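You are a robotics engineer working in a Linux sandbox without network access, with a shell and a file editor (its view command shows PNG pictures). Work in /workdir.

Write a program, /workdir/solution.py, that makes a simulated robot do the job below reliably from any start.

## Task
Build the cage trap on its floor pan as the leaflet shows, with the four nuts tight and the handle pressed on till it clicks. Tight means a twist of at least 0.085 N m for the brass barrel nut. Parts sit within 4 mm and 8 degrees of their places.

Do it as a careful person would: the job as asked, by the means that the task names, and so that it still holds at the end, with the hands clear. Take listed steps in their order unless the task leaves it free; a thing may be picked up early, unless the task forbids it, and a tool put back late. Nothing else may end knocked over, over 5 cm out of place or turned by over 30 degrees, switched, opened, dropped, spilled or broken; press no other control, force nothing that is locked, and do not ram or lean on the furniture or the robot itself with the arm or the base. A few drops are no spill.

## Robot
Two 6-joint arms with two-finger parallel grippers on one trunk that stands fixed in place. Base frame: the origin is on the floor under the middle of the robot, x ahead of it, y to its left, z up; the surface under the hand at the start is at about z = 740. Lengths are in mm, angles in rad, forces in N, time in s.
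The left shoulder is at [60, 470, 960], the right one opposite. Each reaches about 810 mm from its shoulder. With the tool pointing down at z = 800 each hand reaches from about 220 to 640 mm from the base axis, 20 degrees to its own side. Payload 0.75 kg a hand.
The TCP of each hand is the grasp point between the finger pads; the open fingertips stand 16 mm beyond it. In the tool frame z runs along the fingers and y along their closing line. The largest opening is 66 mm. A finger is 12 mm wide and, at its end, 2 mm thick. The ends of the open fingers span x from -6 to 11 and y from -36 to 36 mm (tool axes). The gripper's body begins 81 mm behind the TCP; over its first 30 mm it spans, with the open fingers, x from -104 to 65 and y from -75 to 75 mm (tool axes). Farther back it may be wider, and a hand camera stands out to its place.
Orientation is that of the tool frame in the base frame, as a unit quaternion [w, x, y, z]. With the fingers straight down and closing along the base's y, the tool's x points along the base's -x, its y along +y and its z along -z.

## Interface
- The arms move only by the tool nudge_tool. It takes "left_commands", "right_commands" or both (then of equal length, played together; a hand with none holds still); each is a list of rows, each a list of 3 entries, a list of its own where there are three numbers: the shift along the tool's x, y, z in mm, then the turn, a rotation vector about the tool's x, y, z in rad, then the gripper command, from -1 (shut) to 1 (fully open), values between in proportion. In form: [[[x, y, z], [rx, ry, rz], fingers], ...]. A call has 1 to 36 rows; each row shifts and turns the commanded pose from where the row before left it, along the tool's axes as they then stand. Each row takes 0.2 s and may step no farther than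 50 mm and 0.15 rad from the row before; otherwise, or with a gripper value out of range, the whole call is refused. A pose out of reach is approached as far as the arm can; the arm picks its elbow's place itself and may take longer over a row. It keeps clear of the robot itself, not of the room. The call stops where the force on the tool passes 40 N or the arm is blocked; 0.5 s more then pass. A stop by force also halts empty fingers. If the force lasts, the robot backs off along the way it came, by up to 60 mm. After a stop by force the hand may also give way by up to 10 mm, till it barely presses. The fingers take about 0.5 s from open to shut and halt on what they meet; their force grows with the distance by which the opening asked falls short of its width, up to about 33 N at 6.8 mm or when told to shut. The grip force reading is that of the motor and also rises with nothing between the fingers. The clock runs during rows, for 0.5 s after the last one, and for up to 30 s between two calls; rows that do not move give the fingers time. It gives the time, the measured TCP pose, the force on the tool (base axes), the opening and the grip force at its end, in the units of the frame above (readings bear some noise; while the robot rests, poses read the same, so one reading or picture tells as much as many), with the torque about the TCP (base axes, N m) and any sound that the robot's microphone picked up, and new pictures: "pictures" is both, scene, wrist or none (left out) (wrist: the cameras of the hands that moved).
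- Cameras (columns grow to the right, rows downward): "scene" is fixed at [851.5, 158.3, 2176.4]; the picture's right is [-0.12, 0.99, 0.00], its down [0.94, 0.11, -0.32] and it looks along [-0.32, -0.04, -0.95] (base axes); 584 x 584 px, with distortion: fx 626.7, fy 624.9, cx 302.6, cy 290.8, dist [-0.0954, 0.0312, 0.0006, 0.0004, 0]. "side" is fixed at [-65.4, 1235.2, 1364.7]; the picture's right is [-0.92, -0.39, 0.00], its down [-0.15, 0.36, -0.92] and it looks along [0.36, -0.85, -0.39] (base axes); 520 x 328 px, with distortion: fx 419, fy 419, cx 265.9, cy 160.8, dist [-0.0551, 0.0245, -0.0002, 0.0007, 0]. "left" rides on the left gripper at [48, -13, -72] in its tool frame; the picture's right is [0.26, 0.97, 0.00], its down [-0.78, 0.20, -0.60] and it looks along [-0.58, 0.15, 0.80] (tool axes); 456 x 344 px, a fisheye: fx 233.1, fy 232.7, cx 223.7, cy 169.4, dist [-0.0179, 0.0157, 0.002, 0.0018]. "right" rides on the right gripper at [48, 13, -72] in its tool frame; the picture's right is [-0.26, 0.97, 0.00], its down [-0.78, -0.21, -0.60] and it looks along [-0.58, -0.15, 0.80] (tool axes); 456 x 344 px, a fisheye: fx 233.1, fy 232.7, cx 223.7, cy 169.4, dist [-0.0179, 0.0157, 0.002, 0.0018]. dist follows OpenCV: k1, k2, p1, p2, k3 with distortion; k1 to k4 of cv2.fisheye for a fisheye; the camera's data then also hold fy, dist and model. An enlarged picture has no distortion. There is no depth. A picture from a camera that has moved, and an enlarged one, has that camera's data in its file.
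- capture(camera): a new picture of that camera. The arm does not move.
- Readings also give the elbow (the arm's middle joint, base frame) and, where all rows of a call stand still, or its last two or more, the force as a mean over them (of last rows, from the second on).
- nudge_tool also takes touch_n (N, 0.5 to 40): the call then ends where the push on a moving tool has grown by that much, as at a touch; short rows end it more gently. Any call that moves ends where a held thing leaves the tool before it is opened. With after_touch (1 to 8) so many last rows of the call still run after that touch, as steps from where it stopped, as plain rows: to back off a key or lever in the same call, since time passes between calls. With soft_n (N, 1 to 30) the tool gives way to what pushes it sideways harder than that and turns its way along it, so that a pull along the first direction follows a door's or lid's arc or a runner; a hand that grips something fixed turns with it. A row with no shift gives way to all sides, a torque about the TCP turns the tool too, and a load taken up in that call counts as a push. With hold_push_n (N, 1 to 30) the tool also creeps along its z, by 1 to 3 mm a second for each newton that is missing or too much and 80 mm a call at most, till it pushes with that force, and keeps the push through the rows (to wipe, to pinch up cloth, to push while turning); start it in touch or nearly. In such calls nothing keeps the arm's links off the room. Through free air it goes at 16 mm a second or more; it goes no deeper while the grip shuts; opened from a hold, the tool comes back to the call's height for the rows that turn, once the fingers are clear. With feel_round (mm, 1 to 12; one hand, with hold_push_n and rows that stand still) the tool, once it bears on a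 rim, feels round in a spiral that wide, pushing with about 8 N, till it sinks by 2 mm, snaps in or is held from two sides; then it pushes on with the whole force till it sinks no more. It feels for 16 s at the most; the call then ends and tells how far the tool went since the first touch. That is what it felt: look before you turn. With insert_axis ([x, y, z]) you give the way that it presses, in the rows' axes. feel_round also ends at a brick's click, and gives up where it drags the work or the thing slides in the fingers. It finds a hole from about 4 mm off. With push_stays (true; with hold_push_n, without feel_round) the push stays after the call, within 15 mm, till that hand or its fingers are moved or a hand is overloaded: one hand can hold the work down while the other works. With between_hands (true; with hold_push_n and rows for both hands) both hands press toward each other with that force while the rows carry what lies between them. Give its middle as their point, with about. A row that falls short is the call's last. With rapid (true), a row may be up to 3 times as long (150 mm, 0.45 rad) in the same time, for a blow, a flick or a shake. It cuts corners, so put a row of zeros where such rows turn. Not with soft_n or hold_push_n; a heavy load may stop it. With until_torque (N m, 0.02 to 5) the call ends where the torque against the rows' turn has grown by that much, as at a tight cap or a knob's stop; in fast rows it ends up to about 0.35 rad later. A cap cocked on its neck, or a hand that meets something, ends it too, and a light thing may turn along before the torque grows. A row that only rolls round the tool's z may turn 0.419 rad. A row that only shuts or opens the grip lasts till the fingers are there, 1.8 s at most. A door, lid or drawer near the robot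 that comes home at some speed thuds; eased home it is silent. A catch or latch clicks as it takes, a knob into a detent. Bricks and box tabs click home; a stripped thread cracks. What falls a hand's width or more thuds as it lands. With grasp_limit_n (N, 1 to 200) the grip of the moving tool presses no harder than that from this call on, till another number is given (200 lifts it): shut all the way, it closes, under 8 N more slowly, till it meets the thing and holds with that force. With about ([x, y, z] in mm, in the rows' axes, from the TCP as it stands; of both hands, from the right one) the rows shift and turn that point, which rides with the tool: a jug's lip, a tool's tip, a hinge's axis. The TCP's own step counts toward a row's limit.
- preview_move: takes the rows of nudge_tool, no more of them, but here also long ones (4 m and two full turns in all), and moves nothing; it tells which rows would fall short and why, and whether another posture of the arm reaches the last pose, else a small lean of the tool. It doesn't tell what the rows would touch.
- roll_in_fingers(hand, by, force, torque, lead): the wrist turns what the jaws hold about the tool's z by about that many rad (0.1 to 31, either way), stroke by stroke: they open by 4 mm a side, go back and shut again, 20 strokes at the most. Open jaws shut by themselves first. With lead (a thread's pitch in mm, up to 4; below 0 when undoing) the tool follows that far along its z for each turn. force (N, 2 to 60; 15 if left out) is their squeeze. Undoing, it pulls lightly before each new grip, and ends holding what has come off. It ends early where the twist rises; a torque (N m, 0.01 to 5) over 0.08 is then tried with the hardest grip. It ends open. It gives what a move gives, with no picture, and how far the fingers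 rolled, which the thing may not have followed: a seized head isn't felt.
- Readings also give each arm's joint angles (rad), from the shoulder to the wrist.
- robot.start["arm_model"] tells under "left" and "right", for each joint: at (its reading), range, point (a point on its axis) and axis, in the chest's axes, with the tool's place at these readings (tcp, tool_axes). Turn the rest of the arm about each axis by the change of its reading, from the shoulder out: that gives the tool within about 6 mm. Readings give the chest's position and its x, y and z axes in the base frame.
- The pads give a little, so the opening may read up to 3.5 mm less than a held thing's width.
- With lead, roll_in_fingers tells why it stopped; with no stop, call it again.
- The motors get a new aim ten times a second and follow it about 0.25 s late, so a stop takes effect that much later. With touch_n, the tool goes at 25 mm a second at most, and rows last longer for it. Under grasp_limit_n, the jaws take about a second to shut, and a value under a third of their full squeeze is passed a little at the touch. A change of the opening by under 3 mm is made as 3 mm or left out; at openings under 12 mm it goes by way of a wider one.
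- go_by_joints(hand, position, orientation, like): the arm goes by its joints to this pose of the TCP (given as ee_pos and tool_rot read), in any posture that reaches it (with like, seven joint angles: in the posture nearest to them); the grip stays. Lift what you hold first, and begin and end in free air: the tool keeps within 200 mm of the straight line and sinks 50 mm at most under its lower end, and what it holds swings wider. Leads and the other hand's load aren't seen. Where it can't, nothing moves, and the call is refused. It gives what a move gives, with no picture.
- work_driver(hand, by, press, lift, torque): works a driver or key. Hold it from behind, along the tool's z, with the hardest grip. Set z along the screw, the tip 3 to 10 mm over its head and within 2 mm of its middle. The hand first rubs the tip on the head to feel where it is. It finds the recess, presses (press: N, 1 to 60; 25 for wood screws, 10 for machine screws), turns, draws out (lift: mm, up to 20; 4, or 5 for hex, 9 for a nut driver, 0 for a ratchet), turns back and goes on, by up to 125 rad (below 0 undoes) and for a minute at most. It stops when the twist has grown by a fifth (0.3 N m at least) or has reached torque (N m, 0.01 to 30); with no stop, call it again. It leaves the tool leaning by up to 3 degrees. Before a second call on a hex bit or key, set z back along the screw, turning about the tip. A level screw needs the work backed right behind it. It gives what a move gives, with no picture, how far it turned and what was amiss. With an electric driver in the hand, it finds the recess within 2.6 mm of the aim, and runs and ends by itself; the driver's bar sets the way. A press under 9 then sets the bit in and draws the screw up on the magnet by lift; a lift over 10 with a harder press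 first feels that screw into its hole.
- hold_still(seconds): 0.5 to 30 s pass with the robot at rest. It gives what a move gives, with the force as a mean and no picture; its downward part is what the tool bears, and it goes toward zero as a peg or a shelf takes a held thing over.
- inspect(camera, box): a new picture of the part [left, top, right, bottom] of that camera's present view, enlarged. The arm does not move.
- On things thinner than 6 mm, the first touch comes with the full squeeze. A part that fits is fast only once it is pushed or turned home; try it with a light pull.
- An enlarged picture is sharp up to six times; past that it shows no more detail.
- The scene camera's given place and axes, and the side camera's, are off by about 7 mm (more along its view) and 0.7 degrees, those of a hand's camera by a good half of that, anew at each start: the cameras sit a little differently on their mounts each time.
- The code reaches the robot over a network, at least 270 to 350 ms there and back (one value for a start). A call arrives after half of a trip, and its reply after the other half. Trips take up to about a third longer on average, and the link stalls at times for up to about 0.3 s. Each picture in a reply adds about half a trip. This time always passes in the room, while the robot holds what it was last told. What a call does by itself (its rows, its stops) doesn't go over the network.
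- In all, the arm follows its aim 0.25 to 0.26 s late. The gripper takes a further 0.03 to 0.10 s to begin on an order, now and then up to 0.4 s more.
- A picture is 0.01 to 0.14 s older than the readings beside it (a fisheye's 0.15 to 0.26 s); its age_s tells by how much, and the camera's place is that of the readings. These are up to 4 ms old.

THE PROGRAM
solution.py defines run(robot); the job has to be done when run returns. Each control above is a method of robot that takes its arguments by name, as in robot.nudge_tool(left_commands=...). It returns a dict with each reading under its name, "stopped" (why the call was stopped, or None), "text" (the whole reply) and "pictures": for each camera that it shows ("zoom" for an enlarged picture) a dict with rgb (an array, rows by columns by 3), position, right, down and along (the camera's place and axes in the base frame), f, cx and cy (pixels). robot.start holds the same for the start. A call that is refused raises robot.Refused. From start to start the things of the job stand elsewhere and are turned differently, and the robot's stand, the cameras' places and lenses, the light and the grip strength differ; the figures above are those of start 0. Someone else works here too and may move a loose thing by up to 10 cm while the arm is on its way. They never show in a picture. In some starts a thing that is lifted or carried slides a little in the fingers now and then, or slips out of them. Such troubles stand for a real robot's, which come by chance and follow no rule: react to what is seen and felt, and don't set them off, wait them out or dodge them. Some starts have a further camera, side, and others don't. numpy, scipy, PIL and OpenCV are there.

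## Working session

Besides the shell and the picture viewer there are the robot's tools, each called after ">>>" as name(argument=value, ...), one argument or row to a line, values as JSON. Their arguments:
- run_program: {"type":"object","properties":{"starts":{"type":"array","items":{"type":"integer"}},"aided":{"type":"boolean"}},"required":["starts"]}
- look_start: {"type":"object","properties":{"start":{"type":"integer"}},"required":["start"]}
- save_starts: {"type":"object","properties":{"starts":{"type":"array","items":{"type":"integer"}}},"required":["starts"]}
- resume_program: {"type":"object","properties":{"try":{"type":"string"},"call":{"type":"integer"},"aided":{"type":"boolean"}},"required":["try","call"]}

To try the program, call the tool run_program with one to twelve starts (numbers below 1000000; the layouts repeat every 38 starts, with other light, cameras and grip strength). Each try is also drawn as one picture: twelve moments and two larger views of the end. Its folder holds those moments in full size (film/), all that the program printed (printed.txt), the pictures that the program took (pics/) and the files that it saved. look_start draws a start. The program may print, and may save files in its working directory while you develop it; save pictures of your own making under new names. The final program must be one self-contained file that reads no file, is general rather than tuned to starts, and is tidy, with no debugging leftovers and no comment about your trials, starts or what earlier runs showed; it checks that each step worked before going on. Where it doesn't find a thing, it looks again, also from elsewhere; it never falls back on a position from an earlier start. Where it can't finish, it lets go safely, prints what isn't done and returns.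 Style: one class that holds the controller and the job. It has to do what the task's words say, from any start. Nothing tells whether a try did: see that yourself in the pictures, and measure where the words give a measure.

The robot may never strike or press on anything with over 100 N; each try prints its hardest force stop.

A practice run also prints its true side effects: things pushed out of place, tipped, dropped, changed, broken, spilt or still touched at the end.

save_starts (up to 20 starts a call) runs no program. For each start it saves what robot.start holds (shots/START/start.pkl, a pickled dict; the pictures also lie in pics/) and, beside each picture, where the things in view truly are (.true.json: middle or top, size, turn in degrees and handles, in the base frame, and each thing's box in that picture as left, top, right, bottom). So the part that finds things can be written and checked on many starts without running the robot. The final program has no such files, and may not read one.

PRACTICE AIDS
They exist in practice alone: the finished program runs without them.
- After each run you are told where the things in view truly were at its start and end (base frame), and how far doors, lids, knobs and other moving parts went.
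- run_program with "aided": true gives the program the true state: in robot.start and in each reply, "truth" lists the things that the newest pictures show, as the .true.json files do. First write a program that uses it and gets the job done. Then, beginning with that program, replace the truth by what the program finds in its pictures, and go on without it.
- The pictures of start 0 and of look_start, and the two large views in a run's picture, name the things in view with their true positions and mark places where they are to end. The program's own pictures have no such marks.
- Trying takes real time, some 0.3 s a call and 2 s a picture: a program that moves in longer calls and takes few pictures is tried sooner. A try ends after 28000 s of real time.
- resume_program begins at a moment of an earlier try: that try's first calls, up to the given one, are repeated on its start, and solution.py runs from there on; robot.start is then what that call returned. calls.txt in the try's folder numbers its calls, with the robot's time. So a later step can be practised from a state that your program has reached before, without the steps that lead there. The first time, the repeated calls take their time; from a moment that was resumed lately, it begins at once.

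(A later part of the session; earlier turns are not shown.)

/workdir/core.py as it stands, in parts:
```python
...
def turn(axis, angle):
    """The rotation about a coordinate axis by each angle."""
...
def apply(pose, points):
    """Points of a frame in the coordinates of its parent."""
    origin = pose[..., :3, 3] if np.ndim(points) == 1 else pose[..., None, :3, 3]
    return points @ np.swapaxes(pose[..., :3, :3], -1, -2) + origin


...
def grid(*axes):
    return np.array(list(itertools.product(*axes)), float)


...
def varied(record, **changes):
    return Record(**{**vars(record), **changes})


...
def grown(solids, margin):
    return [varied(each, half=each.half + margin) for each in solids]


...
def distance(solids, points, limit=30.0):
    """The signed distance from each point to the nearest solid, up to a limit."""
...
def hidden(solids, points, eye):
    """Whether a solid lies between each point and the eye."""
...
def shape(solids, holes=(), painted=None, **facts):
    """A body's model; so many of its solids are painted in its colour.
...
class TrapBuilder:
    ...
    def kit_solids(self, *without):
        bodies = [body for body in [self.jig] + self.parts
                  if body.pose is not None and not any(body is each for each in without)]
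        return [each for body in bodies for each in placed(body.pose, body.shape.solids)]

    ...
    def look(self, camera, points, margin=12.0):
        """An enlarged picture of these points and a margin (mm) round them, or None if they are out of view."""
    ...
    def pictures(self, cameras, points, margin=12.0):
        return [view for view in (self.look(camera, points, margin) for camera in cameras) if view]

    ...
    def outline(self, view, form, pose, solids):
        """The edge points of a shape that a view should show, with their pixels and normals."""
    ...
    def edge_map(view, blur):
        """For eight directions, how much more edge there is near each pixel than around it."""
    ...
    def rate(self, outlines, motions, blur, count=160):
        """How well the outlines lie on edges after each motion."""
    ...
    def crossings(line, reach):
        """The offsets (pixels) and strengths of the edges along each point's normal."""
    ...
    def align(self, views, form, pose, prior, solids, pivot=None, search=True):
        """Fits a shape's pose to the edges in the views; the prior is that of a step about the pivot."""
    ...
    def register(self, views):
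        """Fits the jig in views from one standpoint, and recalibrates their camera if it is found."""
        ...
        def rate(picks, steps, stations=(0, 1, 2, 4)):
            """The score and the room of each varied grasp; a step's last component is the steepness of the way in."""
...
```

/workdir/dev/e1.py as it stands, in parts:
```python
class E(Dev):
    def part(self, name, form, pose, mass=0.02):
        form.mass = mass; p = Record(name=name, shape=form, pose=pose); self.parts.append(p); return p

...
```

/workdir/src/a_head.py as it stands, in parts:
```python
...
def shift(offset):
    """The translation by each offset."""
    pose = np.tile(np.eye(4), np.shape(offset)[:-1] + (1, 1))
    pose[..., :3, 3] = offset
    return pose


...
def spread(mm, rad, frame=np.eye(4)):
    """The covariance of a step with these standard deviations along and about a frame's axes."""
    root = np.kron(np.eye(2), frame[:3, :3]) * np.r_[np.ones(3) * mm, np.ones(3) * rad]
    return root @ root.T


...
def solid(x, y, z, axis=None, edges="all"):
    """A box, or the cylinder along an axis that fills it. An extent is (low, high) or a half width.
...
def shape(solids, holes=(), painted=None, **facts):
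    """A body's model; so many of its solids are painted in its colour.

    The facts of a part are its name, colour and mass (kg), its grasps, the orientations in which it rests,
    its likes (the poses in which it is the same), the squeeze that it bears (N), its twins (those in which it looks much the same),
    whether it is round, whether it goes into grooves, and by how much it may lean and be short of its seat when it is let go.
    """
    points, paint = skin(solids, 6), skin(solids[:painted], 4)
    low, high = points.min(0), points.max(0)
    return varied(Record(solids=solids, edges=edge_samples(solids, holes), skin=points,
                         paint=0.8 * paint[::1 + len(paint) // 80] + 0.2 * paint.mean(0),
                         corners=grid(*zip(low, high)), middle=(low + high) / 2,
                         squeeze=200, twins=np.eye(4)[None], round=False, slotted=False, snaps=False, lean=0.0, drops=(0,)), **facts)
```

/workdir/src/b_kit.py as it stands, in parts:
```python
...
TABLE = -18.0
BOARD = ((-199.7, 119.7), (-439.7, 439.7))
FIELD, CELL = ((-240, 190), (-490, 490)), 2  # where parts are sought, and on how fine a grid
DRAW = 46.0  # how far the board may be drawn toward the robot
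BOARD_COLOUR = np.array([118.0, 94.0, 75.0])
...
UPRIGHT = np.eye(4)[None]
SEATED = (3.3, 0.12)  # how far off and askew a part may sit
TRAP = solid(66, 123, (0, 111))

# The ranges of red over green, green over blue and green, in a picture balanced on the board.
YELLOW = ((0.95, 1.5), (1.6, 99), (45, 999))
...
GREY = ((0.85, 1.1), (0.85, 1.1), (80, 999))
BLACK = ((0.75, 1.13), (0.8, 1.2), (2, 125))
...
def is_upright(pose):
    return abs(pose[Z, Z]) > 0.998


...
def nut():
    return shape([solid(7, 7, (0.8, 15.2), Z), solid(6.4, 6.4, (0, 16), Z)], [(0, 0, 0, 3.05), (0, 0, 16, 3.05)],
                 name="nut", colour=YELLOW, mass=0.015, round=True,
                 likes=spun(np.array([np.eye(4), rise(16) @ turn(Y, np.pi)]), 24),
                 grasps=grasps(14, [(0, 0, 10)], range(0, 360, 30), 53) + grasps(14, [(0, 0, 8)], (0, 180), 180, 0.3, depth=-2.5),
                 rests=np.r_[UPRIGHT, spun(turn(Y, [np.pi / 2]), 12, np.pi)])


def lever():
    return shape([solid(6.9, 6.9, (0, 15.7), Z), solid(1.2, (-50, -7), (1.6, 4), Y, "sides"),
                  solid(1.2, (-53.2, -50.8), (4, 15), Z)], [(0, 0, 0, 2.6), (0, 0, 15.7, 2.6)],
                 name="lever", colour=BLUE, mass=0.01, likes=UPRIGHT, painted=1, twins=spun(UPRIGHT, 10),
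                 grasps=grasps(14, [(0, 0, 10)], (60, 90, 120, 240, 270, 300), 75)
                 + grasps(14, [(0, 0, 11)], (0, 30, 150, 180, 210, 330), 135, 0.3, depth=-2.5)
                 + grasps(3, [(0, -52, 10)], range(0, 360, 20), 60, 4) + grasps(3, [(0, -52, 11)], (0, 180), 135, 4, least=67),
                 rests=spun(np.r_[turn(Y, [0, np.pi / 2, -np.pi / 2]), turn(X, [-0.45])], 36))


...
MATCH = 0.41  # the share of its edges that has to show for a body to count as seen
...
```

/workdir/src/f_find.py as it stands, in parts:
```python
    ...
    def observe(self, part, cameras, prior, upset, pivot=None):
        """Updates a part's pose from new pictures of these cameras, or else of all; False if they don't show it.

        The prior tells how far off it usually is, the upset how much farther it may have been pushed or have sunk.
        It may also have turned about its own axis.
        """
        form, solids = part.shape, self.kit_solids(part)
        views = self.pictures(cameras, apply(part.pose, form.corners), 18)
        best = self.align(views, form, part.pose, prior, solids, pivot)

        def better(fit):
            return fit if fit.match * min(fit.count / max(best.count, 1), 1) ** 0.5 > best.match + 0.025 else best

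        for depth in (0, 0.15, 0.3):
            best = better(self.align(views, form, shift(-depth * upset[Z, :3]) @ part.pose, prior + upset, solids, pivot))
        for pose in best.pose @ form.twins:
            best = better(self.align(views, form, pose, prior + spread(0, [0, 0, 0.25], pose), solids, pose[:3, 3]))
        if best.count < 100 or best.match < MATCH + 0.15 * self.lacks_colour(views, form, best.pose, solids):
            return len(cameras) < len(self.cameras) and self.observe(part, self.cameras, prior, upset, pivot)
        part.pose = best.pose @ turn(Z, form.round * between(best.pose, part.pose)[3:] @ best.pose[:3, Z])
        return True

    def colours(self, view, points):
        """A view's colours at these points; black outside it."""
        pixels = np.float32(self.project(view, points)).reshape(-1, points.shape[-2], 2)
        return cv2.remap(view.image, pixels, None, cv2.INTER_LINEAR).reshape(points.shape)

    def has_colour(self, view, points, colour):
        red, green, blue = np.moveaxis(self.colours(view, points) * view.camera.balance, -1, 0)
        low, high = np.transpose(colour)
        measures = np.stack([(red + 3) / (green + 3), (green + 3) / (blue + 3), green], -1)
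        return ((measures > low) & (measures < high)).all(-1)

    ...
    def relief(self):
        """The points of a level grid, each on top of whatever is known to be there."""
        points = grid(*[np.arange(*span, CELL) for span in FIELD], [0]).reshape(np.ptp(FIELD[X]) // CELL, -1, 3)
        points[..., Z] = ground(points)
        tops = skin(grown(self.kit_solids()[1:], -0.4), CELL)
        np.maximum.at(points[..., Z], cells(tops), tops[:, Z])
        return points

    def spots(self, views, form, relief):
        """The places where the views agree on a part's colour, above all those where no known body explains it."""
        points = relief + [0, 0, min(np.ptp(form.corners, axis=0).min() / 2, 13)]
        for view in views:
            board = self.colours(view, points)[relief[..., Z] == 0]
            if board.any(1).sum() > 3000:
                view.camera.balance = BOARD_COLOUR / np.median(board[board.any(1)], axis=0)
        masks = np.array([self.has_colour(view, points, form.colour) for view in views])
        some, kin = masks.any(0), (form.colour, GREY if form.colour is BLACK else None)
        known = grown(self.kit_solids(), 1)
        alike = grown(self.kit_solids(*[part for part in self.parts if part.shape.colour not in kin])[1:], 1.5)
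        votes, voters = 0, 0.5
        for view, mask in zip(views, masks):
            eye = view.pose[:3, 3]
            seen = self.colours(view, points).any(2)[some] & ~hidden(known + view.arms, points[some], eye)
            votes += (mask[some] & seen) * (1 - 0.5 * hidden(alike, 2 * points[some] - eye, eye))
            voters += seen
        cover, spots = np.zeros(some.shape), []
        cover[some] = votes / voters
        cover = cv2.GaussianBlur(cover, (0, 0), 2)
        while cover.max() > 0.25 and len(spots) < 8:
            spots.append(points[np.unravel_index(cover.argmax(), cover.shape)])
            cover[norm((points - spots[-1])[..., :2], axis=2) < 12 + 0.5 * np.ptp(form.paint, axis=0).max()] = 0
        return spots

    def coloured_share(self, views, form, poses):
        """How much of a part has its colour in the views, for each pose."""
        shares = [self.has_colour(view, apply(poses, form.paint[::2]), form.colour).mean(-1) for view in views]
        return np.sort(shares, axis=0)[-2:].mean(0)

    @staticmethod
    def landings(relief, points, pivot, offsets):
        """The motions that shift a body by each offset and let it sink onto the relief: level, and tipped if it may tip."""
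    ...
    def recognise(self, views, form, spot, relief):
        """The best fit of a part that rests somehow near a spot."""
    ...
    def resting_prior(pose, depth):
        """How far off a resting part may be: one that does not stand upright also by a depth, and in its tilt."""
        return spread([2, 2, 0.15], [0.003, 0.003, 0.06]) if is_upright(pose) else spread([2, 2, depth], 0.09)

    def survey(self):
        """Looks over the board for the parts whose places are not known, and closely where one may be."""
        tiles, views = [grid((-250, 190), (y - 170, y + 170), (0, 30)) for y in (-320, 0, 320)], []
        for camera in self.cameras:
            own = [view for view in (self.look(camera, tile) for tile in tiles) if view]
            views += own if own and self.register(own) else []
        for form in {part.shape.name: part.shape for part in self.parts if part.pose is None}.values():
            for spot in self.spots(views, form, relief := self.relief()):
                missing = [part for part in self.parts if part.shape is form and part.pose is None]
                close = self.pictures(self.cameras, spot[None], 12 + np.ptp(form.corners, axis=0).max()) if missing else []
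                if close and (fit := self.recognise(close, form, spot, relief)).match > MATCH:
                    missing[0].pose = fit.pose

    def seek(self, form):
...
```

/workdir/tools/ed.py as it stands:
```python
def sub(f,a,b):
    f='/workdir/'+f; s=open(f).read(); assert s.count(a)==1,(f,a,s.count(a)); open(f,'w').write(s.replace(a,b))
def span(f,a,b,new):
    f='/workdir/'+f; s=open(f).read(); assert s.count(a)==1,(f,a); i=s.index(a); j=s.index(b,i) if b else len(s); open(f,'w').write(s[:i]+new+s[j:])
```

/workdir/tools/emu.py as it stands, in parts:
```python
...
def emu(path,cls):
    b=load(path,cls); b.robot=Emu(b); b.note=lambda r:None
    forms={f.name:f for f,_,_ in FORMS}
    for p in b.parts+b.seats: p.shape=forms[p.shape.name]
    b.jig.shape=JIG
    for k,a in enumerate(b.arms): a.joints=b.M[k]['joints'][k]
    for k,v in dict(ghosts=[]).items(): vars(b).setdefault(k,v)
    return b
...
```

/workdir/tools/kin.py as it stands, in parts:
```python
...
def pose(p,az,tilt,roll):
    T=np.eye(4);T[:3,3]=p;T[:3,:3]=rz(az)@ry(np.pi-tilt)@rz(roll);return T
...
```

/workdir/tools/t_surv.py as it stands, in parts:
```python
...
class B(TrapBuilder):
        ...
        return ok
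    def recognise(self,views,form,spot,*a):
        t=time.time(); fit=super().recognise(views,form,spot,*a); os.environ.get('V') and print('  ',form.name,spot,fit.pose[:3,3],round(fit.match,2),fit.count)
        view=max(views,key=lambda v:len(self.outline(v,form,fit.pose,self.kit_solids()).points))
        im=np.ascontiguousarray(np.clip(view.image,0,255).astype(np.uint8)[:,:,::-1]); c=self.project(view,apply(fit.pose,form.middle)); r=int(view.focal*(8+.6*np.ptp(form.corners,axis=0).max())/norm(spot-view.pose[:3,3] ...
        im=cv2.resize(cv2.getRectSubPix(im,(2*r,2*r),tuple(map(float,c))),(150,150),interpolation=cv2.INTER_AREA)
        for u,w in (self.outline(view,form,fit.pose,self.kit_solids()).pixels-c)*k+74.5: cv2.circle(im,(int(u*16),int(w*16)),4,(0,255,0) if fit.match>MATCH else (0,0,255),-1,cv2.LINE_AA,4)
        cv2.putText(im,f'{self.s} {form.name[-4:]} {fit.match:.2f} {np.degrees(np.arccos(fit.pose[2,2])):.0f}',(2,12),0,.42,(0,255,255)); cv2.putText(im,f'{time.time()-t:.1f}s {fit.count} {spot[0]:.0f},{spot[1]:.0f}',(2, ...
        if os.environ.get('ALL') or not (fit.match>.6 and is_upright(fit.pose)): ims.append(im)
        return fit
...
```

View /workdir/v/c.png

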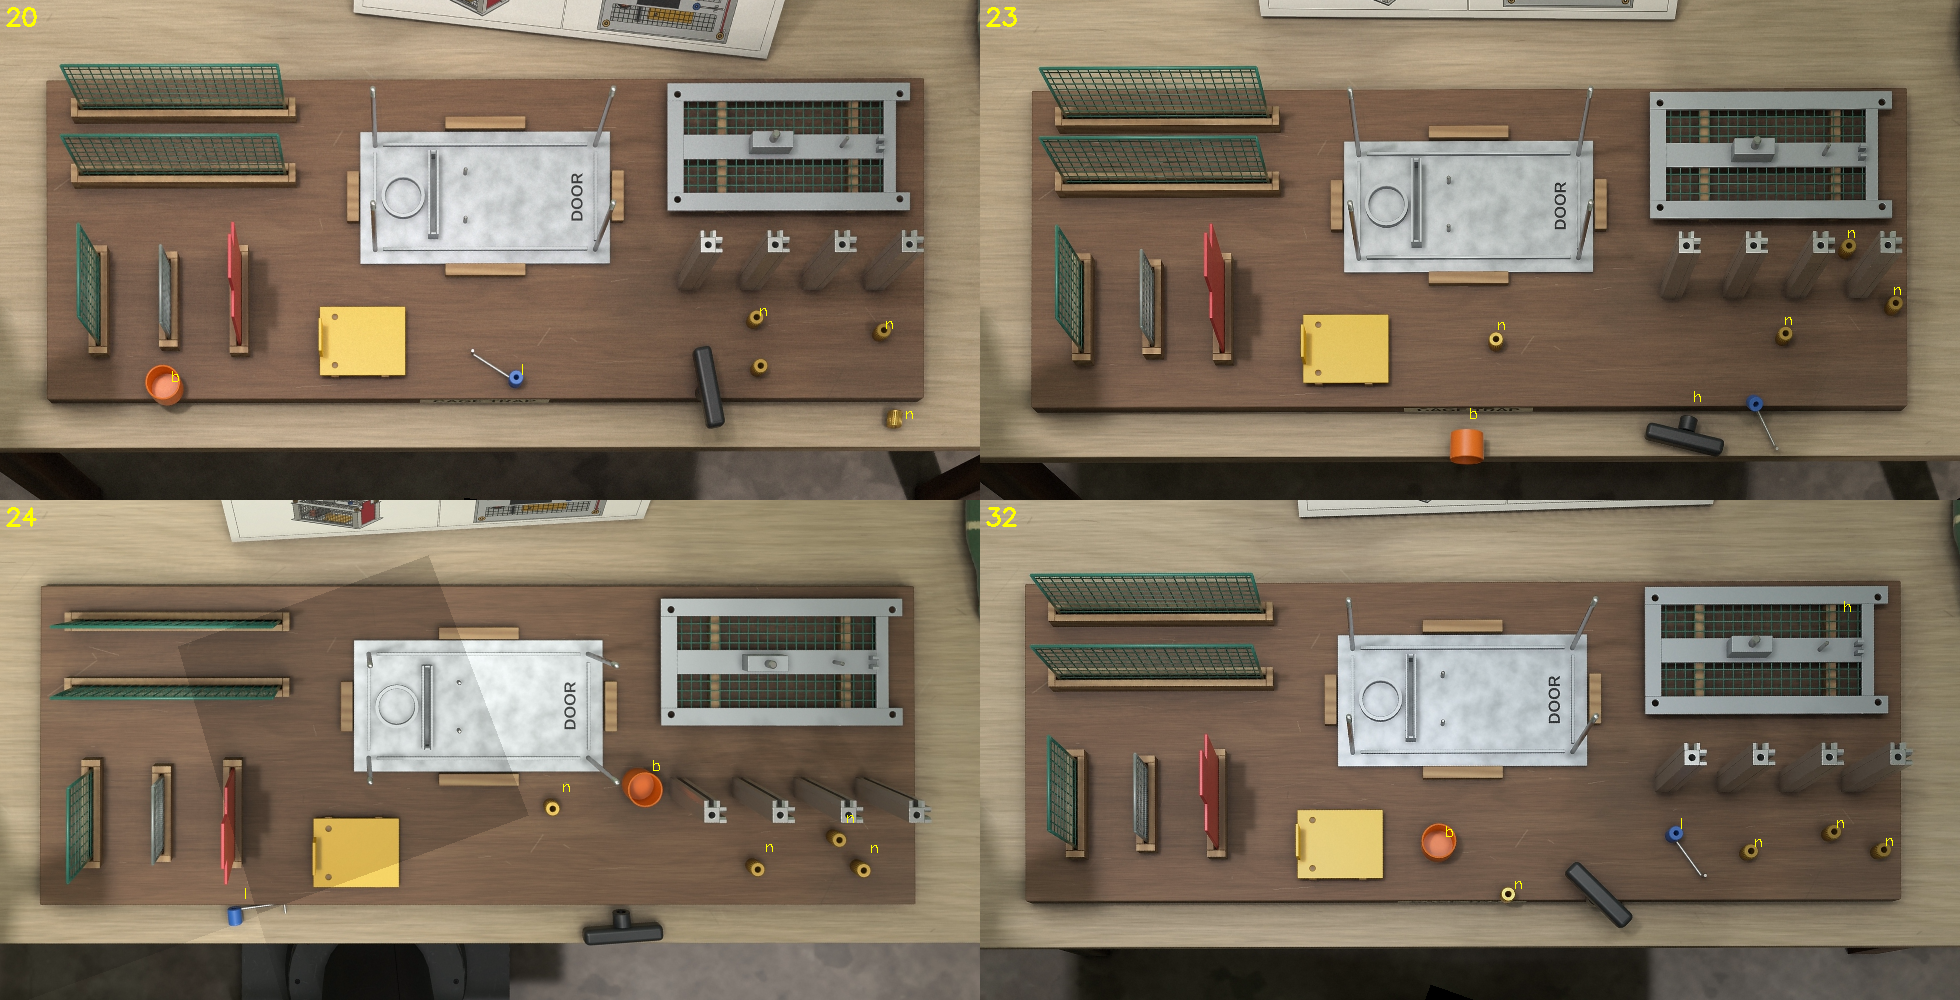

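View /workdir/v/d.png

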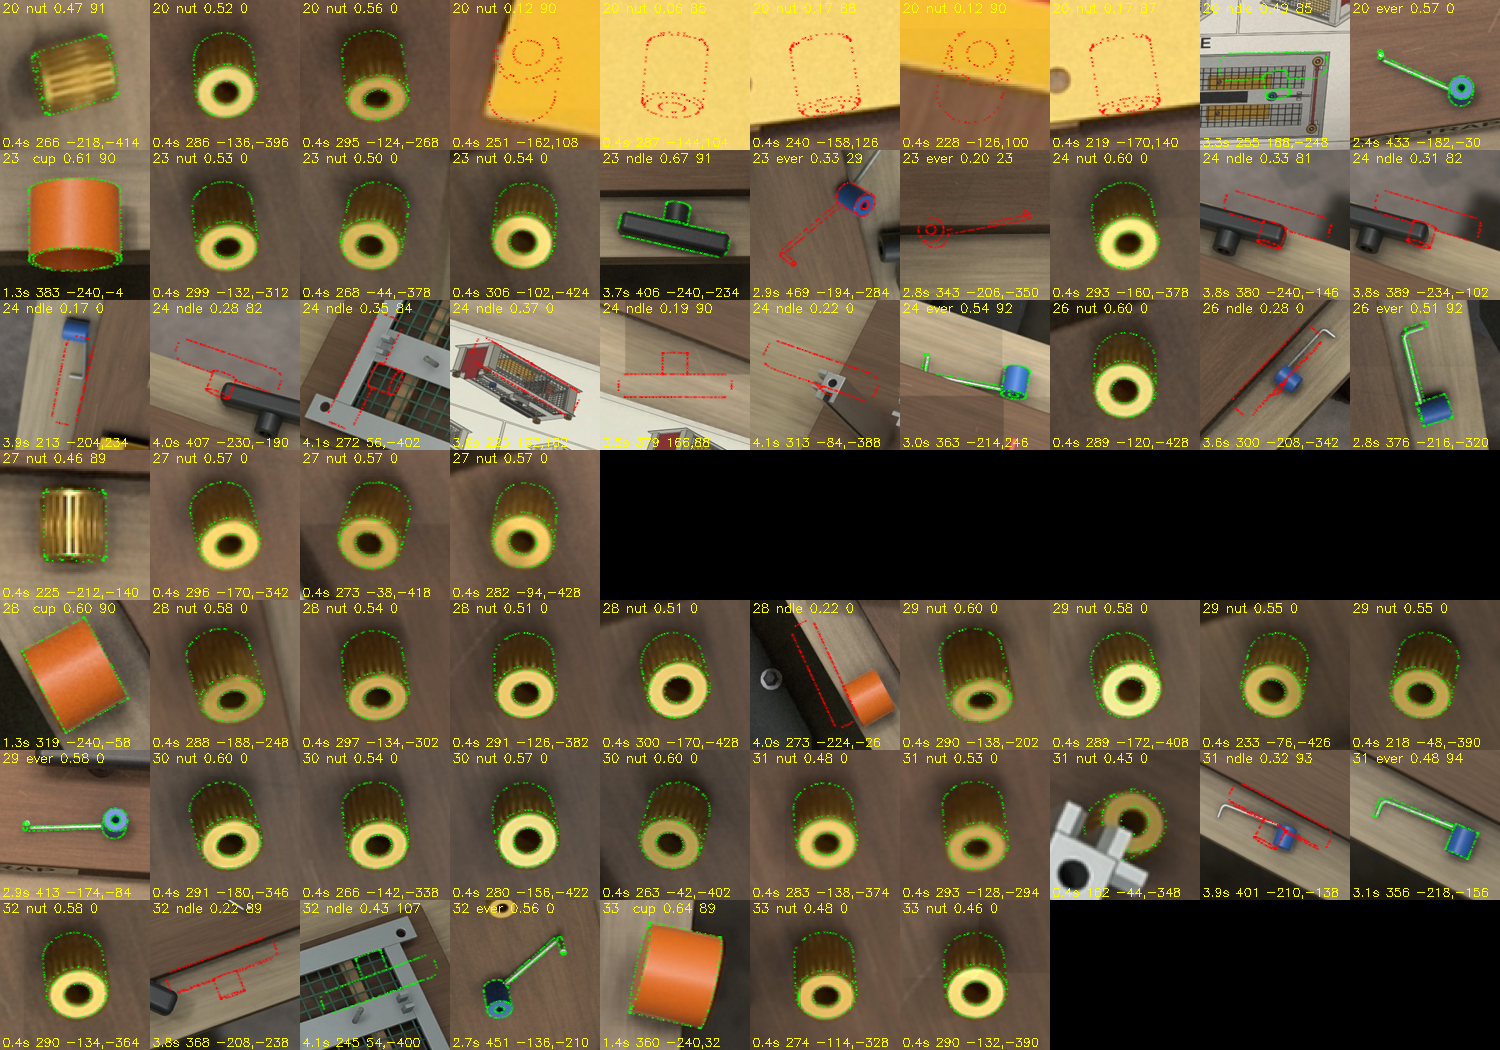

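```bash
cd /workdir && cat tools/ed.py && python3 - <<'E'
import sys; sys.path.insert(0,'tools')
from ed import *
f='src/f_find.py'
span(f,'    def spots(self','    def coloured_share','''    def agreement(self, views, form, points):
        """How far the views agree on a part's colour at the points of a grid, above all where no known body explains it."""
        masks = np.array([self.has_colour(view, points, form.colour) for view in views])
        some, kin = masks.any(0), (form.colour, GREY if form.colour is BLACK else None)
        known = grown(self.kit_solids(), 1)
        alike = grown(self.kit_solids(*[part for part in self.parts if part.shape.colour not in kin])[1:], 1.5)
        votes, voters, shares = 0, 0.5, np.zeros(some.shape)
        for view, mask in zip(views, masks):
            eye = view.pose[:3, 3]
            seen = self.colours(view, points).any(2)[some] & ~hidden(known + view.arms, points[some], eye)
            votes += (mask[some] & seen) * (1 - 0.7 * hidden(alike, 2 * points[some] - eye, eye))
            voters += seen
        shares[some] = votes / voters
        return cv2.GaussianBlur(shares, (0, 0), 2)

    def spots(self, views, form, relief):
        """The places where a part is likeliest to be by its colour, however it rests, even jutting out over the board."""
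        for view in views:
            board = self.colours(view, relief)[relief[..., Z] == 0]
            if board.any(1).sum() > 3000:
                view.camera.balance = BOARD_COLOUR / np.median(board[board.any(1)], axis=0)
        heights = apply(form.rests, form.paint)[..., Z].mean(1) - apply(form.rests, form.skin)[..., Z].min(1)
        points = np.array([floor + [0, 0, height] for floor in (relief, relief.clip([-999, -999, 0]))
                           for height in np.linspace(heights.min(), heights.max(), 1 + (np.ptp(heights) > 8))])
        cover, spots = np.array([self.agreement(views, form, level) for level in points]), []
        while cover.max() > 0.18 and len(spots) < 10:
            spots.append(points[np.unravel_index(cover.argmax(), cover.shape)])
            cover[norm((points - spots[-1])[..., :2], axis=-1) < 12 + 0.35 * np.ptp(form.paint, axis=0).max()] = 0
        return spots

''')
sub('src/b_kit.py','FIELD, CELL = ((-240, 190), (-490, 490)), 2','FIELD, CELL = ((-260, 150), (-490, 490)), 2')
sub('src/b_kit.py','turn(X, [-0.45])','turn(X, [-0.45, 0.35])')
sub(f,'grid((-250, 190), (y - 170','grid((-270, 160), (y - 170')
E
cat > tools/t_stat.py <<'E'
from emu import *
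class B(TrapBuilder):
    def survey(self):
        tiles, views = [grid((-270, 160), (y - 170, y + 170), (0, 30)) for y in (-320, 0, 320)], []
        for camera in self.cameras:
            own = [view for view in (self.look(camera, tile) for tile in tiles) if view]
            views += own if own and self.register(own) else []
        for form in {part.shape.name: part.shape for part in self.parts if part.pose is None}.values():
            t=time.time(); S=self.spots(views, form, relief := self.relief()); t=time.time()-t; extra=0
            for k,spot in enumerate(S):
                missing = [part for part in self.parts if part.shape is form and part.pose is None]
                extra+=not missing
                if extra>2: break
                close = self.pictures(self.cameras, spot[None], 12 + np.ptp(form.corners, axis=0).max())
                fit = self.recognise(close, form, spot, relief); sol=self.kit_solids()
                L=[self.outline(v,form,fit.pose,sol) for v in close]; L=[l for l in L if len(l.points)>8]
                if not L: continue
                r=self.rate(L,np.eye(4)[None],1,999)[0]
                o,st=np.concatenate([self.crossings(l,12) for l in L],1); clutter=st[abs(o)>2.5].sum()/len(o)
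                sh=[self.has_colour(v,apply(fit.pose,form.paint),form.colour).mean() for v in close]
                pen=distance(sol,apply(fit.pose,form.skin)).min()
                print(self.s,form.name[-4:],k,spot.astype(int),apply(fit.pose,form.middle).round().astype(int),'tilt',int(np.degrees(np.arccos(fit.pose[2,2]))),'m %.2f rate %.3f clut %.2f'%(fit.match,r,clutter),fit.count,'share',np.array(sh),'pen %.1f'%pen,'*' if missing and fit.match>MATCH else '', '%.1f'%t if not k else '',flush=True)
                if missing and fit.match>MATCH and form.colour is not GREY: missing[0].pose=fit.pose
for s in [int(a) for a in sys.argv[1:]]:
    b=emu(f'/workdir/runs/0*_start{s}/state/*screen.pkl',B); b.s=s
    b.parts.append(varied(b.parts[3],pose=None))
    b.survey()
E
python3 tools/build.py; export OMP_NUM_THREADS=1; (python3 tools/t_stat.py 20 23 24 25 > /tmp/a.txt 2>&1 & python3 tools/t_stat.py 28 31 32 33 > /tmp/b.txt 2>&1; wait); cat /tmp/a.txt /tmp/b.txt > /tmp/c.txt; grep -v " nut " /tmp/c.txt | awk '{for(i=1;i<=NF;i++) if($i=="m" && $(i+1)>0.36) print}' | sort -k2,2 -s; grep " nut " /tmp/c.txt | awk '{for(i=1;i<=NF;i++) if($i=="m" && $(i+1)>0.3 && $(i+1)<0.51) print}'; grep -c "nut.*\*" /tmp/c.txt; grep -A5 Trace /tmp/c.txt
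```

```text
def sub(f,a,b):
    f='/workdir/'+f; s=open(f).read(); assert s.count(a)==1,(f,a,s.count(a)); open(f,'w').write(s.replace(a,b))
def span(f,a,b,new):
    f='/workdir/'+f; s=open(f).read(); assert s.count(a)==1,(f,a); i=s.index(a); j=s.index(b,i) if b else len(s); open(f,'w').write(s[:i]+new+s[j:])
20  cup 0 [-186  314   13] [-190  319   13] tilt 0 m 0.72 rate 0.410 clut 0.85 559 share [1.   1.   0.96] pen 0.2 * 1.2
20  cup 1 [-188  336   13] [-190  319   13] tilt 0 m 0.77 rate 0.410 clut 0.86 475 share [1.   1.   0.96] pen -0.1  
20  cup 2 [-194  294   13] [-190  319   13] tilt 1 m 0.75 rate 0.419 clut 0.86 547 share [1. 1. 1.] pen -0.2  
23  cup 0 [-240   -4   -4] [-240    2   -2] tilt 90 m 0.61 rate 0.413 clut 0.42 387 share [0.84 0.99 0.96] pen 27.1 * 1.1
23  cup 1 [-240   18   -4] [-240    2   -2] tilt 90 m 0.62 rate 0.416 clut 0.41 384 share [0.84 0.99 0.97] pen -0.1  
23  cup 2 [-238  -26   13] [-240    2   -2] tilt 90 m 0.62 rate 0.419 clut 0.42 376 share [0.84 0.99 0.99] pen -0.2  
24  cup 0 [ -84 -156   13] [ -79 -161   14] tilt 1 m 0.72 rate 0.400 clut 0.70 370 share [1.   0.33 1.  ] pen 0.6 * 1.2
24  cup 1 [ -76 -176   13] [ -79 -161   14] tilt 2 m 0.72 rate 0.401 clut 0.69 361 share [1.   0.39 1.  ] pen -0.3  
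24  cup 2 [ -74 -136   13] [ -79 -161   14] tilt 1 m 0.72 rate 0.405 clut 0.65 340 share [1.   0.33 1.  ] pen -0.5  
25  cup 0 [ -68 -160   13] [ -67 -159   15] tilt 2 m 0.79 rate 0.414 clut 0.82 270 share [1. 0. 1.] pen 0.9 * 1.2
25  cup 1 [ -70 -138   13] [ -67 -159   15] tilt 1 m 0.77 rate 0.405 clut 0.83 279 share [1. 0. 1.] pen -0.3  
25  cup 2 [ -68 -182   13] [ -66 -159   14] tilt 2 m 0.70 rate 0.431 clut 0.94 201 share [1. 0. 1.] pen -0.9  
28  cup 0 [-228  -60   -4] [-228  -59   -2] tilt 90 m 0.61 rate 0.370 clut 0.52 323 share [0.99 1.   1.  ] pen 14.8 * 1.2
28  cup 1 [-232  -38   -4] [-228  -60   -2] tilt 90 m 0.61 rate 0.353 clut 0.47 301 share [0.97 0.99 1.  ] pen -0.2  
28  cup 2 [-228  -82   -4] [-228  -60   -2] tilt 89 m 0.58 rate 0.370 clut 0.47 281 share [0.99 1.   1.  ] pen -0.5  
31  cup 0 [-122   42   13] [-122   44   14] tilt 1 m 0.69 rate 0.376 clut 0.79 469 share [1. 1. 1.] pen 0.5 * 1.1
31  cup 1 [-124   20   13] [-122   44   14] tilt 1 m 0.68 rate 0.362 clut 0.77 476 share [1. 1. 1.] pen -0.5  
31  cup 2 [-110   60   13] [-122   44   14] tilt 2 m 0.69 rate 0.384 clut 0.87 390 share [1. 1. 1.] pen -0.3  
32  cup 0 [-144   22   13] [-145   25   14] tilt 1 m 0.75 rate 0.394 clut 1.01 462 share [1. 1. 1.] pen 0.3 * 1.1
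32  cup 1 [-144   44   13] [-145   25   14] tilt 1 m 0.75 rate 0.410 clut 1.03 449 share [1. 1. 1.] pen -0.2  
32  cup 2 [-146    0   13] [-147   20   15] tilt 20 m 0.41 rate 0.150 clut 0.95 292 share [0.97 1.   0.92] pen -6.3  
33  cup 0 [-240   36   -4] [-239   29   -2] tilt 91 m 0.65 rate 0.382 clut 0.47 321 share [1. 1. 1.] pen 24.5 * 1.3
33  cup 1 [-242   14   -4] [-239   29   -2] tilt 90 m 0.64 rate 0.391 clut 0.43 328 share [1. 1. 1.] pen -0.2  
33  cup 2 [-232   56   -4] [-239   29   -2] tilt 91 m 0.65 rate 0.388 clut 0.44 320 share [1.   1.   0.99] pen -0.3  
20 ever 0 [-182  -30    5] [-170  -11    8] tilt 0 m 0.58 rate 0.380 clut 1.14 446 share [0.97 1.   0.97] pen -0.1 * 0.7
20 ever 1 [-182  -46    5] [-170  -11    8] tilt 0 m 0.57 rate 0.374 clut 1.11 422 share [0.97 1.   0.99] pen -0.1  
20 ever 2 [-182  -14    5] [-170  -11    8] tilt 0 m 0.58 rate 0.378 clut 1.12 414 share [0.97 1.   0.99] pen -0.1  
23 ever 0 [-198 -284    5] [-201 -261    9] tilt 26 m 0.44 rate 0.242 clut 0.75 444 share [0.97 0.89 0.97] pen 0.3 * 0.7
24 ever 0 [-214  246  -12] [-211  223  -13] tilt 91 m 0.55 rate 0.250 clut 1.06 364 share [1.  0.8 1. ] pen 1.8 * 0.8
24 ever 1 [-214  262  -12] [-211  223  -13] tilt 91 m 0.54 rate 0.248 clut 1.05 342 share [1.   0.79 1.  ] pen -0.2  
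24 ever 2 [-212  222    2] [-211  221  -13] tilt 90 m 0.49 rate 0.188 clut 1.12 267 share [1.   0.63 0.87] pen -2.3  
25 ever 0 [-192  -82    5] [-209  -64    8] tilt 0 m 0.64 rate 0.382 clut 1.10 436 share [0.97 1.   1.  ] pen 0.1 * 0.6
25 ever 1 [-192  -66    5] [-209  -64    8] tilt 0 m 0.64 rate 0.392 clut 1.11 423 share [0.97 1.   1.  ] pen -0.2  
25 ever 2 [-192  -98    5] [-209  -64    8] tilt 0 m 0.63 rate 0.389 clut 1.12 409 share [0.97 1.   1.  ] pen -0.1  
28 ever 0 [104  10   5] [127   7   8] tilt 0 m 0.61 rate 0.319 clut 1.21 386 share [0.39 0.72 0.99] pen 0.1 * 0.7
28 ever 1 [108  26   5] [127   7   8] tilt 0 m 0.61 rate 0.317 clut 1.15 374 share [0.39 0.72 0.99] pen -0.0  
28 ever 2 [96 -4 20] [127   7   8] tilt 0 m 0.62 rate 0.331 clut 1.19 382 share [0.39 0.71 0.99] pen -0.1  
31 ever 0 [-218 -156  -12] [-220 -132  -13] tilt 92 m 0.48 rate 0.232 clut 0.98 346 share [0.89 1.   1.  ] pen 10.5 * 0.6
32 ever 0 [-136 -210    5] [-155 -223    8] tilt 0 m 0.56 rate 0.337 clut 0.99 450 share [0.92 0.97 0.96] pen 0.2 * 0.7
32 ever 1 [-134 -226    5] [-155 -223    8] tilt 0 m 0.62 rate 0.320 clut 1.00 374 share [0.91 0.97 0.97] pen -0.1  
32 ever 2 [-136 -194    5] [-155 -224    8] tilt 0 m 0.52 rate 0.381 clut 1.01 376 share [0.91 0.97 0.97] pen -1.2  
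33 ever 0 [-144  -26    5] [-144  -48    8] tilt 0 m 0.64 rate 0.413 clut 1.07 381 share [1.   1.   0.99] pen 0.1 * 0.7
33 ever 1 [-144  -10    5] [-144  -48    8] tilt 0 m 0.67 rate 0.418 clut 1.09 342 share [1.   1.   0.99] pen -0.0  
33 ever 2 [-144  -42    5] [-145  -48    8] tilt 0 m 0.64 rate 0.406 clut 1.09 379 share [1. 1. 1.] pen -0.1  
20 ndle 2 [-190 -216   21] [-195 -219   14] tilt 0 m 0.69 rate 0.437 clut 0.74 361 share [0.81 0.76 0.96] pen -0.5 * 
20 ndle 3 [-224 -224   21] [-195 -219   15] tilt 0 m 0.71 rate 0.435 clut 0.75 325 share [0.81 0.75 0.96] pen -4.2  
23 ndle 0 [-226 -214   -9] [-224 -219  -10] tilt 90 m 0.66 rate 0.367 clut 1.04 411 share [0.96 0.95 0.96] pen 7.3 * 5.2
23 ndle 1 [-240 -246   -9] [-224 -220  -10] tilt 90 m 0.67 rate 0.361 clut 1.07 393 share [0.96 0.96 0.96] pen -4.1  
24 ndle 6 [-222 -146   -9] [-224 -147   -8] tilt 88 m 0.68 rate 0.410 clut 0.86 383 share [0.96 0.99 0.97] pen 8.7 * 
25 ndle 8 [-132  -24   21] [-137  -20   15] tilt 0 m 0.77 rate 0.500 clut 0.42 345 share [0.9  0.81 0.97] pen 0.3 * 
28 ndle 2 [-182   12   21] [-195   19   15] tilt 0 m 0.74 rate 0.447 clut 0.88 369 share [0.93 0.8  0.96] pen 0.0 * 
28 ndle 3 [-212   30   21] [-195   19   15] tilt 0 m 0.74 rate 0.446 clut 0.90 384 share [0.94 0.82 0.97] pen -4.1  
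31 ndle 2 [-138 -436   21] [-132 -438   15] tilt 0 m 0.70 rate 0.378 clut 0.56 356 share [0.88 0.96 0.99] pen -0.0 * 
31 ndle 3 [-104 -446   21] [-132 -438   15] tilt 0 m 0.72 rate 0.379 clut 0.52 326 share [0.89 0.96 0.96] pen -4.1  
32 ndle 2 [-196 -126   21] [-198 -132   15] tilt 0 m 0.76 rate 0.493 clut 0.79 363 share [0.93 0.78 0.99] pen 0.4 * 
33 ndle 7 [-120 -140   21] [-120 -143   15] tilt 0 m 0.74 rate 0.468 clut 0.52 368 share [0.96 0.7  0.95] pen 0.2 * 
20 post 0 [ 148 -152   51] [ 171 -169   -8] tilt 89 m 0.62 rate 0.252 clut 2.24 447 share [0.97 0.32 0.84] pen 30.0 * 4.8
20 post 1 [148 -42  51] [185  -4  -7] tilt 90 m 0.39 rate 0.087 clut 1.67 676 share [0.97 0.97 0.92] pen 30.0  
20 post 2 [ 136 -192   51] [ 172 -167   -8] tilt 89 m 0.60 rate 0.264 clut 2.09 435 share [0.96 0.38 0.84] pen 30.0 * 
20 post 3 [ 148 -108   33] [ 174 -140   -8] tilt 86 m 0.53 rate 0.221 clut 1.54 477 share [0.91 0.64 0.84] pen 30.0 * 
20 post 4 [ 148 -234    9] [ 169 -191   -7] tilt 90 m 0.61 rate 0.214 clut 2.51 422 share [1.   0.09 0.81] pen 30.0 * 
23 post 8 [   8 -340   64] [ -11 -313   25] tilt 85 m 0.46 rate 0.159 clut 1.12 565 share [0.61 0.79 0.77] pen -1.5 * 
24 post 5 [148 -34  33] [189  -3  -8] tilt 89 m 0.41 rate 0.105 clut 1.96 764 share [0.99 1.   0.53] pen 30.0 * 
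24 post 6 [148 102  51] [185  69 -10] tilt 93 m 0.37 rate 0.091 clut 1.52 548 share [0.87 0.97 0.29] pen 30.0  
24 post 8 [148 144  51] [183 109 -12] tilt 90 m 0.40 rate 0.071 clut 1.70 445 share [0.94 0.94 0.29] pen 30.0  
25 post 2 [148 -42  51] [182 -65  -8] tilt 86 m 0.43 rate 0.102 clut 2.18 757 share [1.   0.9  0.51] pen 30.0 * 
25 post 6 [   6 -350   64] [  34 -330   33] tilt 89 m 0.41 rate 0.163 clut 0.96 476 share [0.81 0.79 0.42] pen -4.6  
28 post 3 [148 -46  51] [179 -47  24] tilt 90 m 0.37 rate 0.081 clut 1.65 922 share [1.  0.9 0. ] pen 16.4  
28 post 5 [148  -4  51] [190 -25  16] tilt 90 m 0.40 rate 0.153 clut 1.04 621 share [0.96 0.88 0.13] pen 20.6  
28 post 9 [  12 -386   64] [ -14 -356   23] tilt 90 m 0.48 rate 0.162 clut 0.90 540 share [0.61 0.81 0.82] pen -1.5 * 
31 post 5 [   8 -350   64] [  34 -326   38] tilt 90 m 0.38 rate 0.201 clut 0.78 538 share [0.65 0.69 0.91] pen -3.6  
32 post 6 [ 140 -350   51] [ 123 -375  -10] tilt 90 m 0.43 rate 0.183 clut 1.26 467 share [0.83 0.03 0.18] pen -7.2 * 
32 post 7 [   6 -340   64] [  35 -307   41] tilt 89 m 0.40 rate 0.129 clut 1.19 559 share [0.69 0.74 0.94] pen -2.1  
33 post 0 [ 148 -174   51] [ 183 -150   -8] tilt 90 m 0.44 rate 0.083 clut 2.19 796 share [0.68 0.4  0.27] pen 30.0 * 4.6
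33 post 9 [   8 -350   64] [  -9 -360   23] tilt 87 m 0.41 rate 0.158 clut 1.18 521 share [0.69 0.82 0.88] pen -1.5 * 
20 nut 0 [-218 -414  -10] [-218 -415  -13] tilt 90 m 0.47 rate 0.195 clut 0.98 266 share [0.88 1.   1.  ] pen 10.3 * 0.6
20 nut 9 [-222 -430  -10] [-218 -415  -13] tilt 87 m 0.46 rate 0.197 clut 0.89 251 share [0.91 1.   1.  ] pen -1.3  
23 nut 2 [ -44 -378    7] [ -45 -377    8] tilt 0 m 0.50 rate 0.292 clut 1.04 275 share [0.34 0.91 0.74] pen 0.1 * 
31 nut 0 [-138 -374    7] [-137 -374    8] tilt 0 m 0.50 rate 0.375 clut 0.90 281 share [0.68 0.86 0.92] pen -0.0 * 0.6
31 nut 3 [ -44 -348    7] [ -47 -348    8] tilt 0 m 0.42 rate 0.277 clut 0.79 172 share [0.38 0.32 0.65] pen 0.1 * 
33 nut 1 [-132 -390    7] [-131 -389    8] tilt 0 m 0.47 rate 0.282 clut 1.08 290 share [0.69 0.68 0.65] pen 0.0 * 
33 nut 2 [-114 -326    7] [-113 -327    8] tilt 0 m 0.48 rate 0.284 clut 1.09 288 share [0.63 0.88 0.66] pen -0.0 * 
32
```

```bash
cd /workdir && python3 - <<'E'
import sys; sys.path.insert(0,'tools')
from ed import *
f='src/f_find.py'
span(f,'    def recognise(self','    @staticmethod\n    def resting_prior','''    def erase_known(self, view):
        """Takes the edges of the known bodies out of a view's edge maps."""
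        layers, solids = self.edge_map(view, 0), self.kit_solids()
        known = np.zeros((len(layers), *layers[0].shape), np.uint8)
        for body in [self.jig] + [part for part in self.parts if part.pose is not None]:
            line = self.outline(view, body.shape, body.pose, solids)
            for slants in (line.slants + np.c_[[-1, 0, 1]]) % len(layers):
                known[slants, *line.pixels.round().astype(int).T[::-1]] = 1
        for layer, mask in zip(layers, known):
            layer *= 1 - 0.8 * cv2.dilate(mask, np.ones((7, 7)))

    def recognise(self, views, form, spot, relief):
        """The best fit of a part that rests somehow near a spot; its score tells how distinct its edges are."""
        reach, solids, guesses = 9 + 0.35 * np.ptp(form.paint, axis=0).max(), self.kit_solids(), []
        offsets = grid(*[np.linspace(-reach, reach, 27)] * 2, [0])
        for view in views:
            self.erase_known(view)
        for rest in form.rests:
            pose = shift(spot - apply(rest, form.paint.mean(0))) @ rest
            motions = self.landings(relief, apply(pose, form.skin), spot, offsets)
            motions = motions[np.argsort(-self.coloured_share(views, form, motions @ pose))[:120]]
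            scores = self.rate([self.outline(view, form, pose, []) for view in views], motions, 2, 80)
            guesses.append((scores.max(), motions[scores.argmax()] @ pose))

        def merit(fit):
            fit.score = self.rate([self.outline(view, form, fit.pose, solids) for view in views], UPRIGHT, 1, 999)[0]
            fit.score *= min(1, self.coloured_share(views, form, fit.pose) / 0.5, fit.count / 40)
            return fit.score * fit.match * fit.count ** 0.6 * (1.12 if is_upright(fit.pose) else 1)

        best = max((self.align(views, form, pose, self.resting_prior(pose, 1.2), solids)
                    for _, pose in sorted(guesses, key=lambda guess: -guess[0])[:2 + len(guesses) // 25]), key=merit)
        return max([best, *self.align_twins(views, form, best.pose, self.resting_prior(best.pose, 1), solids)], key=merit)

''')
sub(f,'''        for pose in best.pose @ form.twins:
            best = better(self.align(views, form, pose, prior + spread(0, [0, 0, 0.25], pose), solids, pose[:3, 3]))
''','''        for twin in self.align_twins(views, form, best.pose, prior, solids):
            best = better(twin)
''')
sub(f,'''    def colours(self''','''    def align_twins(self, views, form, pose, prior, solids):
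        """The fits of a part that is turned about its own axis, to where it looks much the same."""
        return [self.align(views, form, twin, prior + spread(0, [0, 0, 0.25], twin), solids, twin[:3, 3])
                for twin in pose @ form.twins]

    def colours(self''')
sub(f,'''                if close and (fit := self.recognise(close, form, spot, relief)).match > MATCH:
                    missing[0].pose = fit.pose
''','''                fit = close and self.recognise(close, form, spot, relief)
                if fit and fit.match > 0.9 * MATCH and fit.score > form.distinct and apply(fit.pose, form.middle)[X] < FIELD[X][1]:
                    missing[0].pose = fit.pose
''')
sub(f,'''not in kin])[1:], 1.5)
''','''not in kin])[1:], 1.5)
        alike += BEYOND * (GREY in kin)
''')
sub('src/b_kit.py','''TRAP = solid(66, 123, (0, 111))
''','''TRAP = solid(66, 123, (0, 111))
BEYOND = [solid(span, 900, (TABLE - 2, TABLE)) for span in ((-900, -241), (140, 900))]  # the floor and the leaflet
''')
sub('src/a_head.py','squeeze=200,','squeeze=200, distinct=0.2,')
sub('src/b_kit.py','colour=YELLOW, mass=0.015, round=True,','colour=YELLOW, mass=0.015, round=True, distinct=0.14,')
sub('src/b_kit.py','likes=UPRIGHT, painted=1,','likes=UPRIGHT, painted=1, distinct=0.14,')
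sub('tools/t_surv.py',"(0,255,0) if fit.match>MATCH else","(0,255,0) if fit.match>.9*MATCH and fit.score>form.distinct else")
sub('tools/t_surv.py',"{fit.match:.2f} {np","{fit.match:.2f} {fit.score:.2f} {np")
sub('tools/t_surv.py',"not (fit.match>.6 and is_upright(fit.pose))","(fit.score>.6*form.distinct and not (fit.score>.27 and is_upright(fit.pose) and form.colour is not GREY))")
sub('tools/t_surv.py',"    b.survey()","""    for n in filter(None,os.environ.get('FORGET','').split(',')): L=[p for p in b.parts if p.shape.name==n]; L[s%len(L)].pose=None
    b.survey()""")
E
python3 tools/build.py; export OMP_NUM_THREADS=1; export LOSE="corner post"; (python3 tools/t_surv.py a 20 23 24 25 26 27 > /tmp/a.txt 2>&1 & python3 tools/t_surv.py b 28 29 30 31 32 33 > /tmp/b.txt 2>&1; wait); cat /tmp/a.txt /tmp/b.txt; cat > tools/vs.py <<'E'
import cv2,numpy as np
a,b=cv2.imread('/workdir/v/a.png'),cv2.imread('/workdir/v/b.png')
w=max(a.shape[1],b.shape[1]); P=lambda i:np.pad(i,((0,0),(0,w-i.shape[1]),(0,0)))
cv2.imwrite('/workdir/v/d.png',np.vstack([P(a),P(b)]))
E
python3 tools/vs.py
```

```text
Still running in the background as job /tmp/bash_jobs.1000/de0738f72368 (pid 10221).
```

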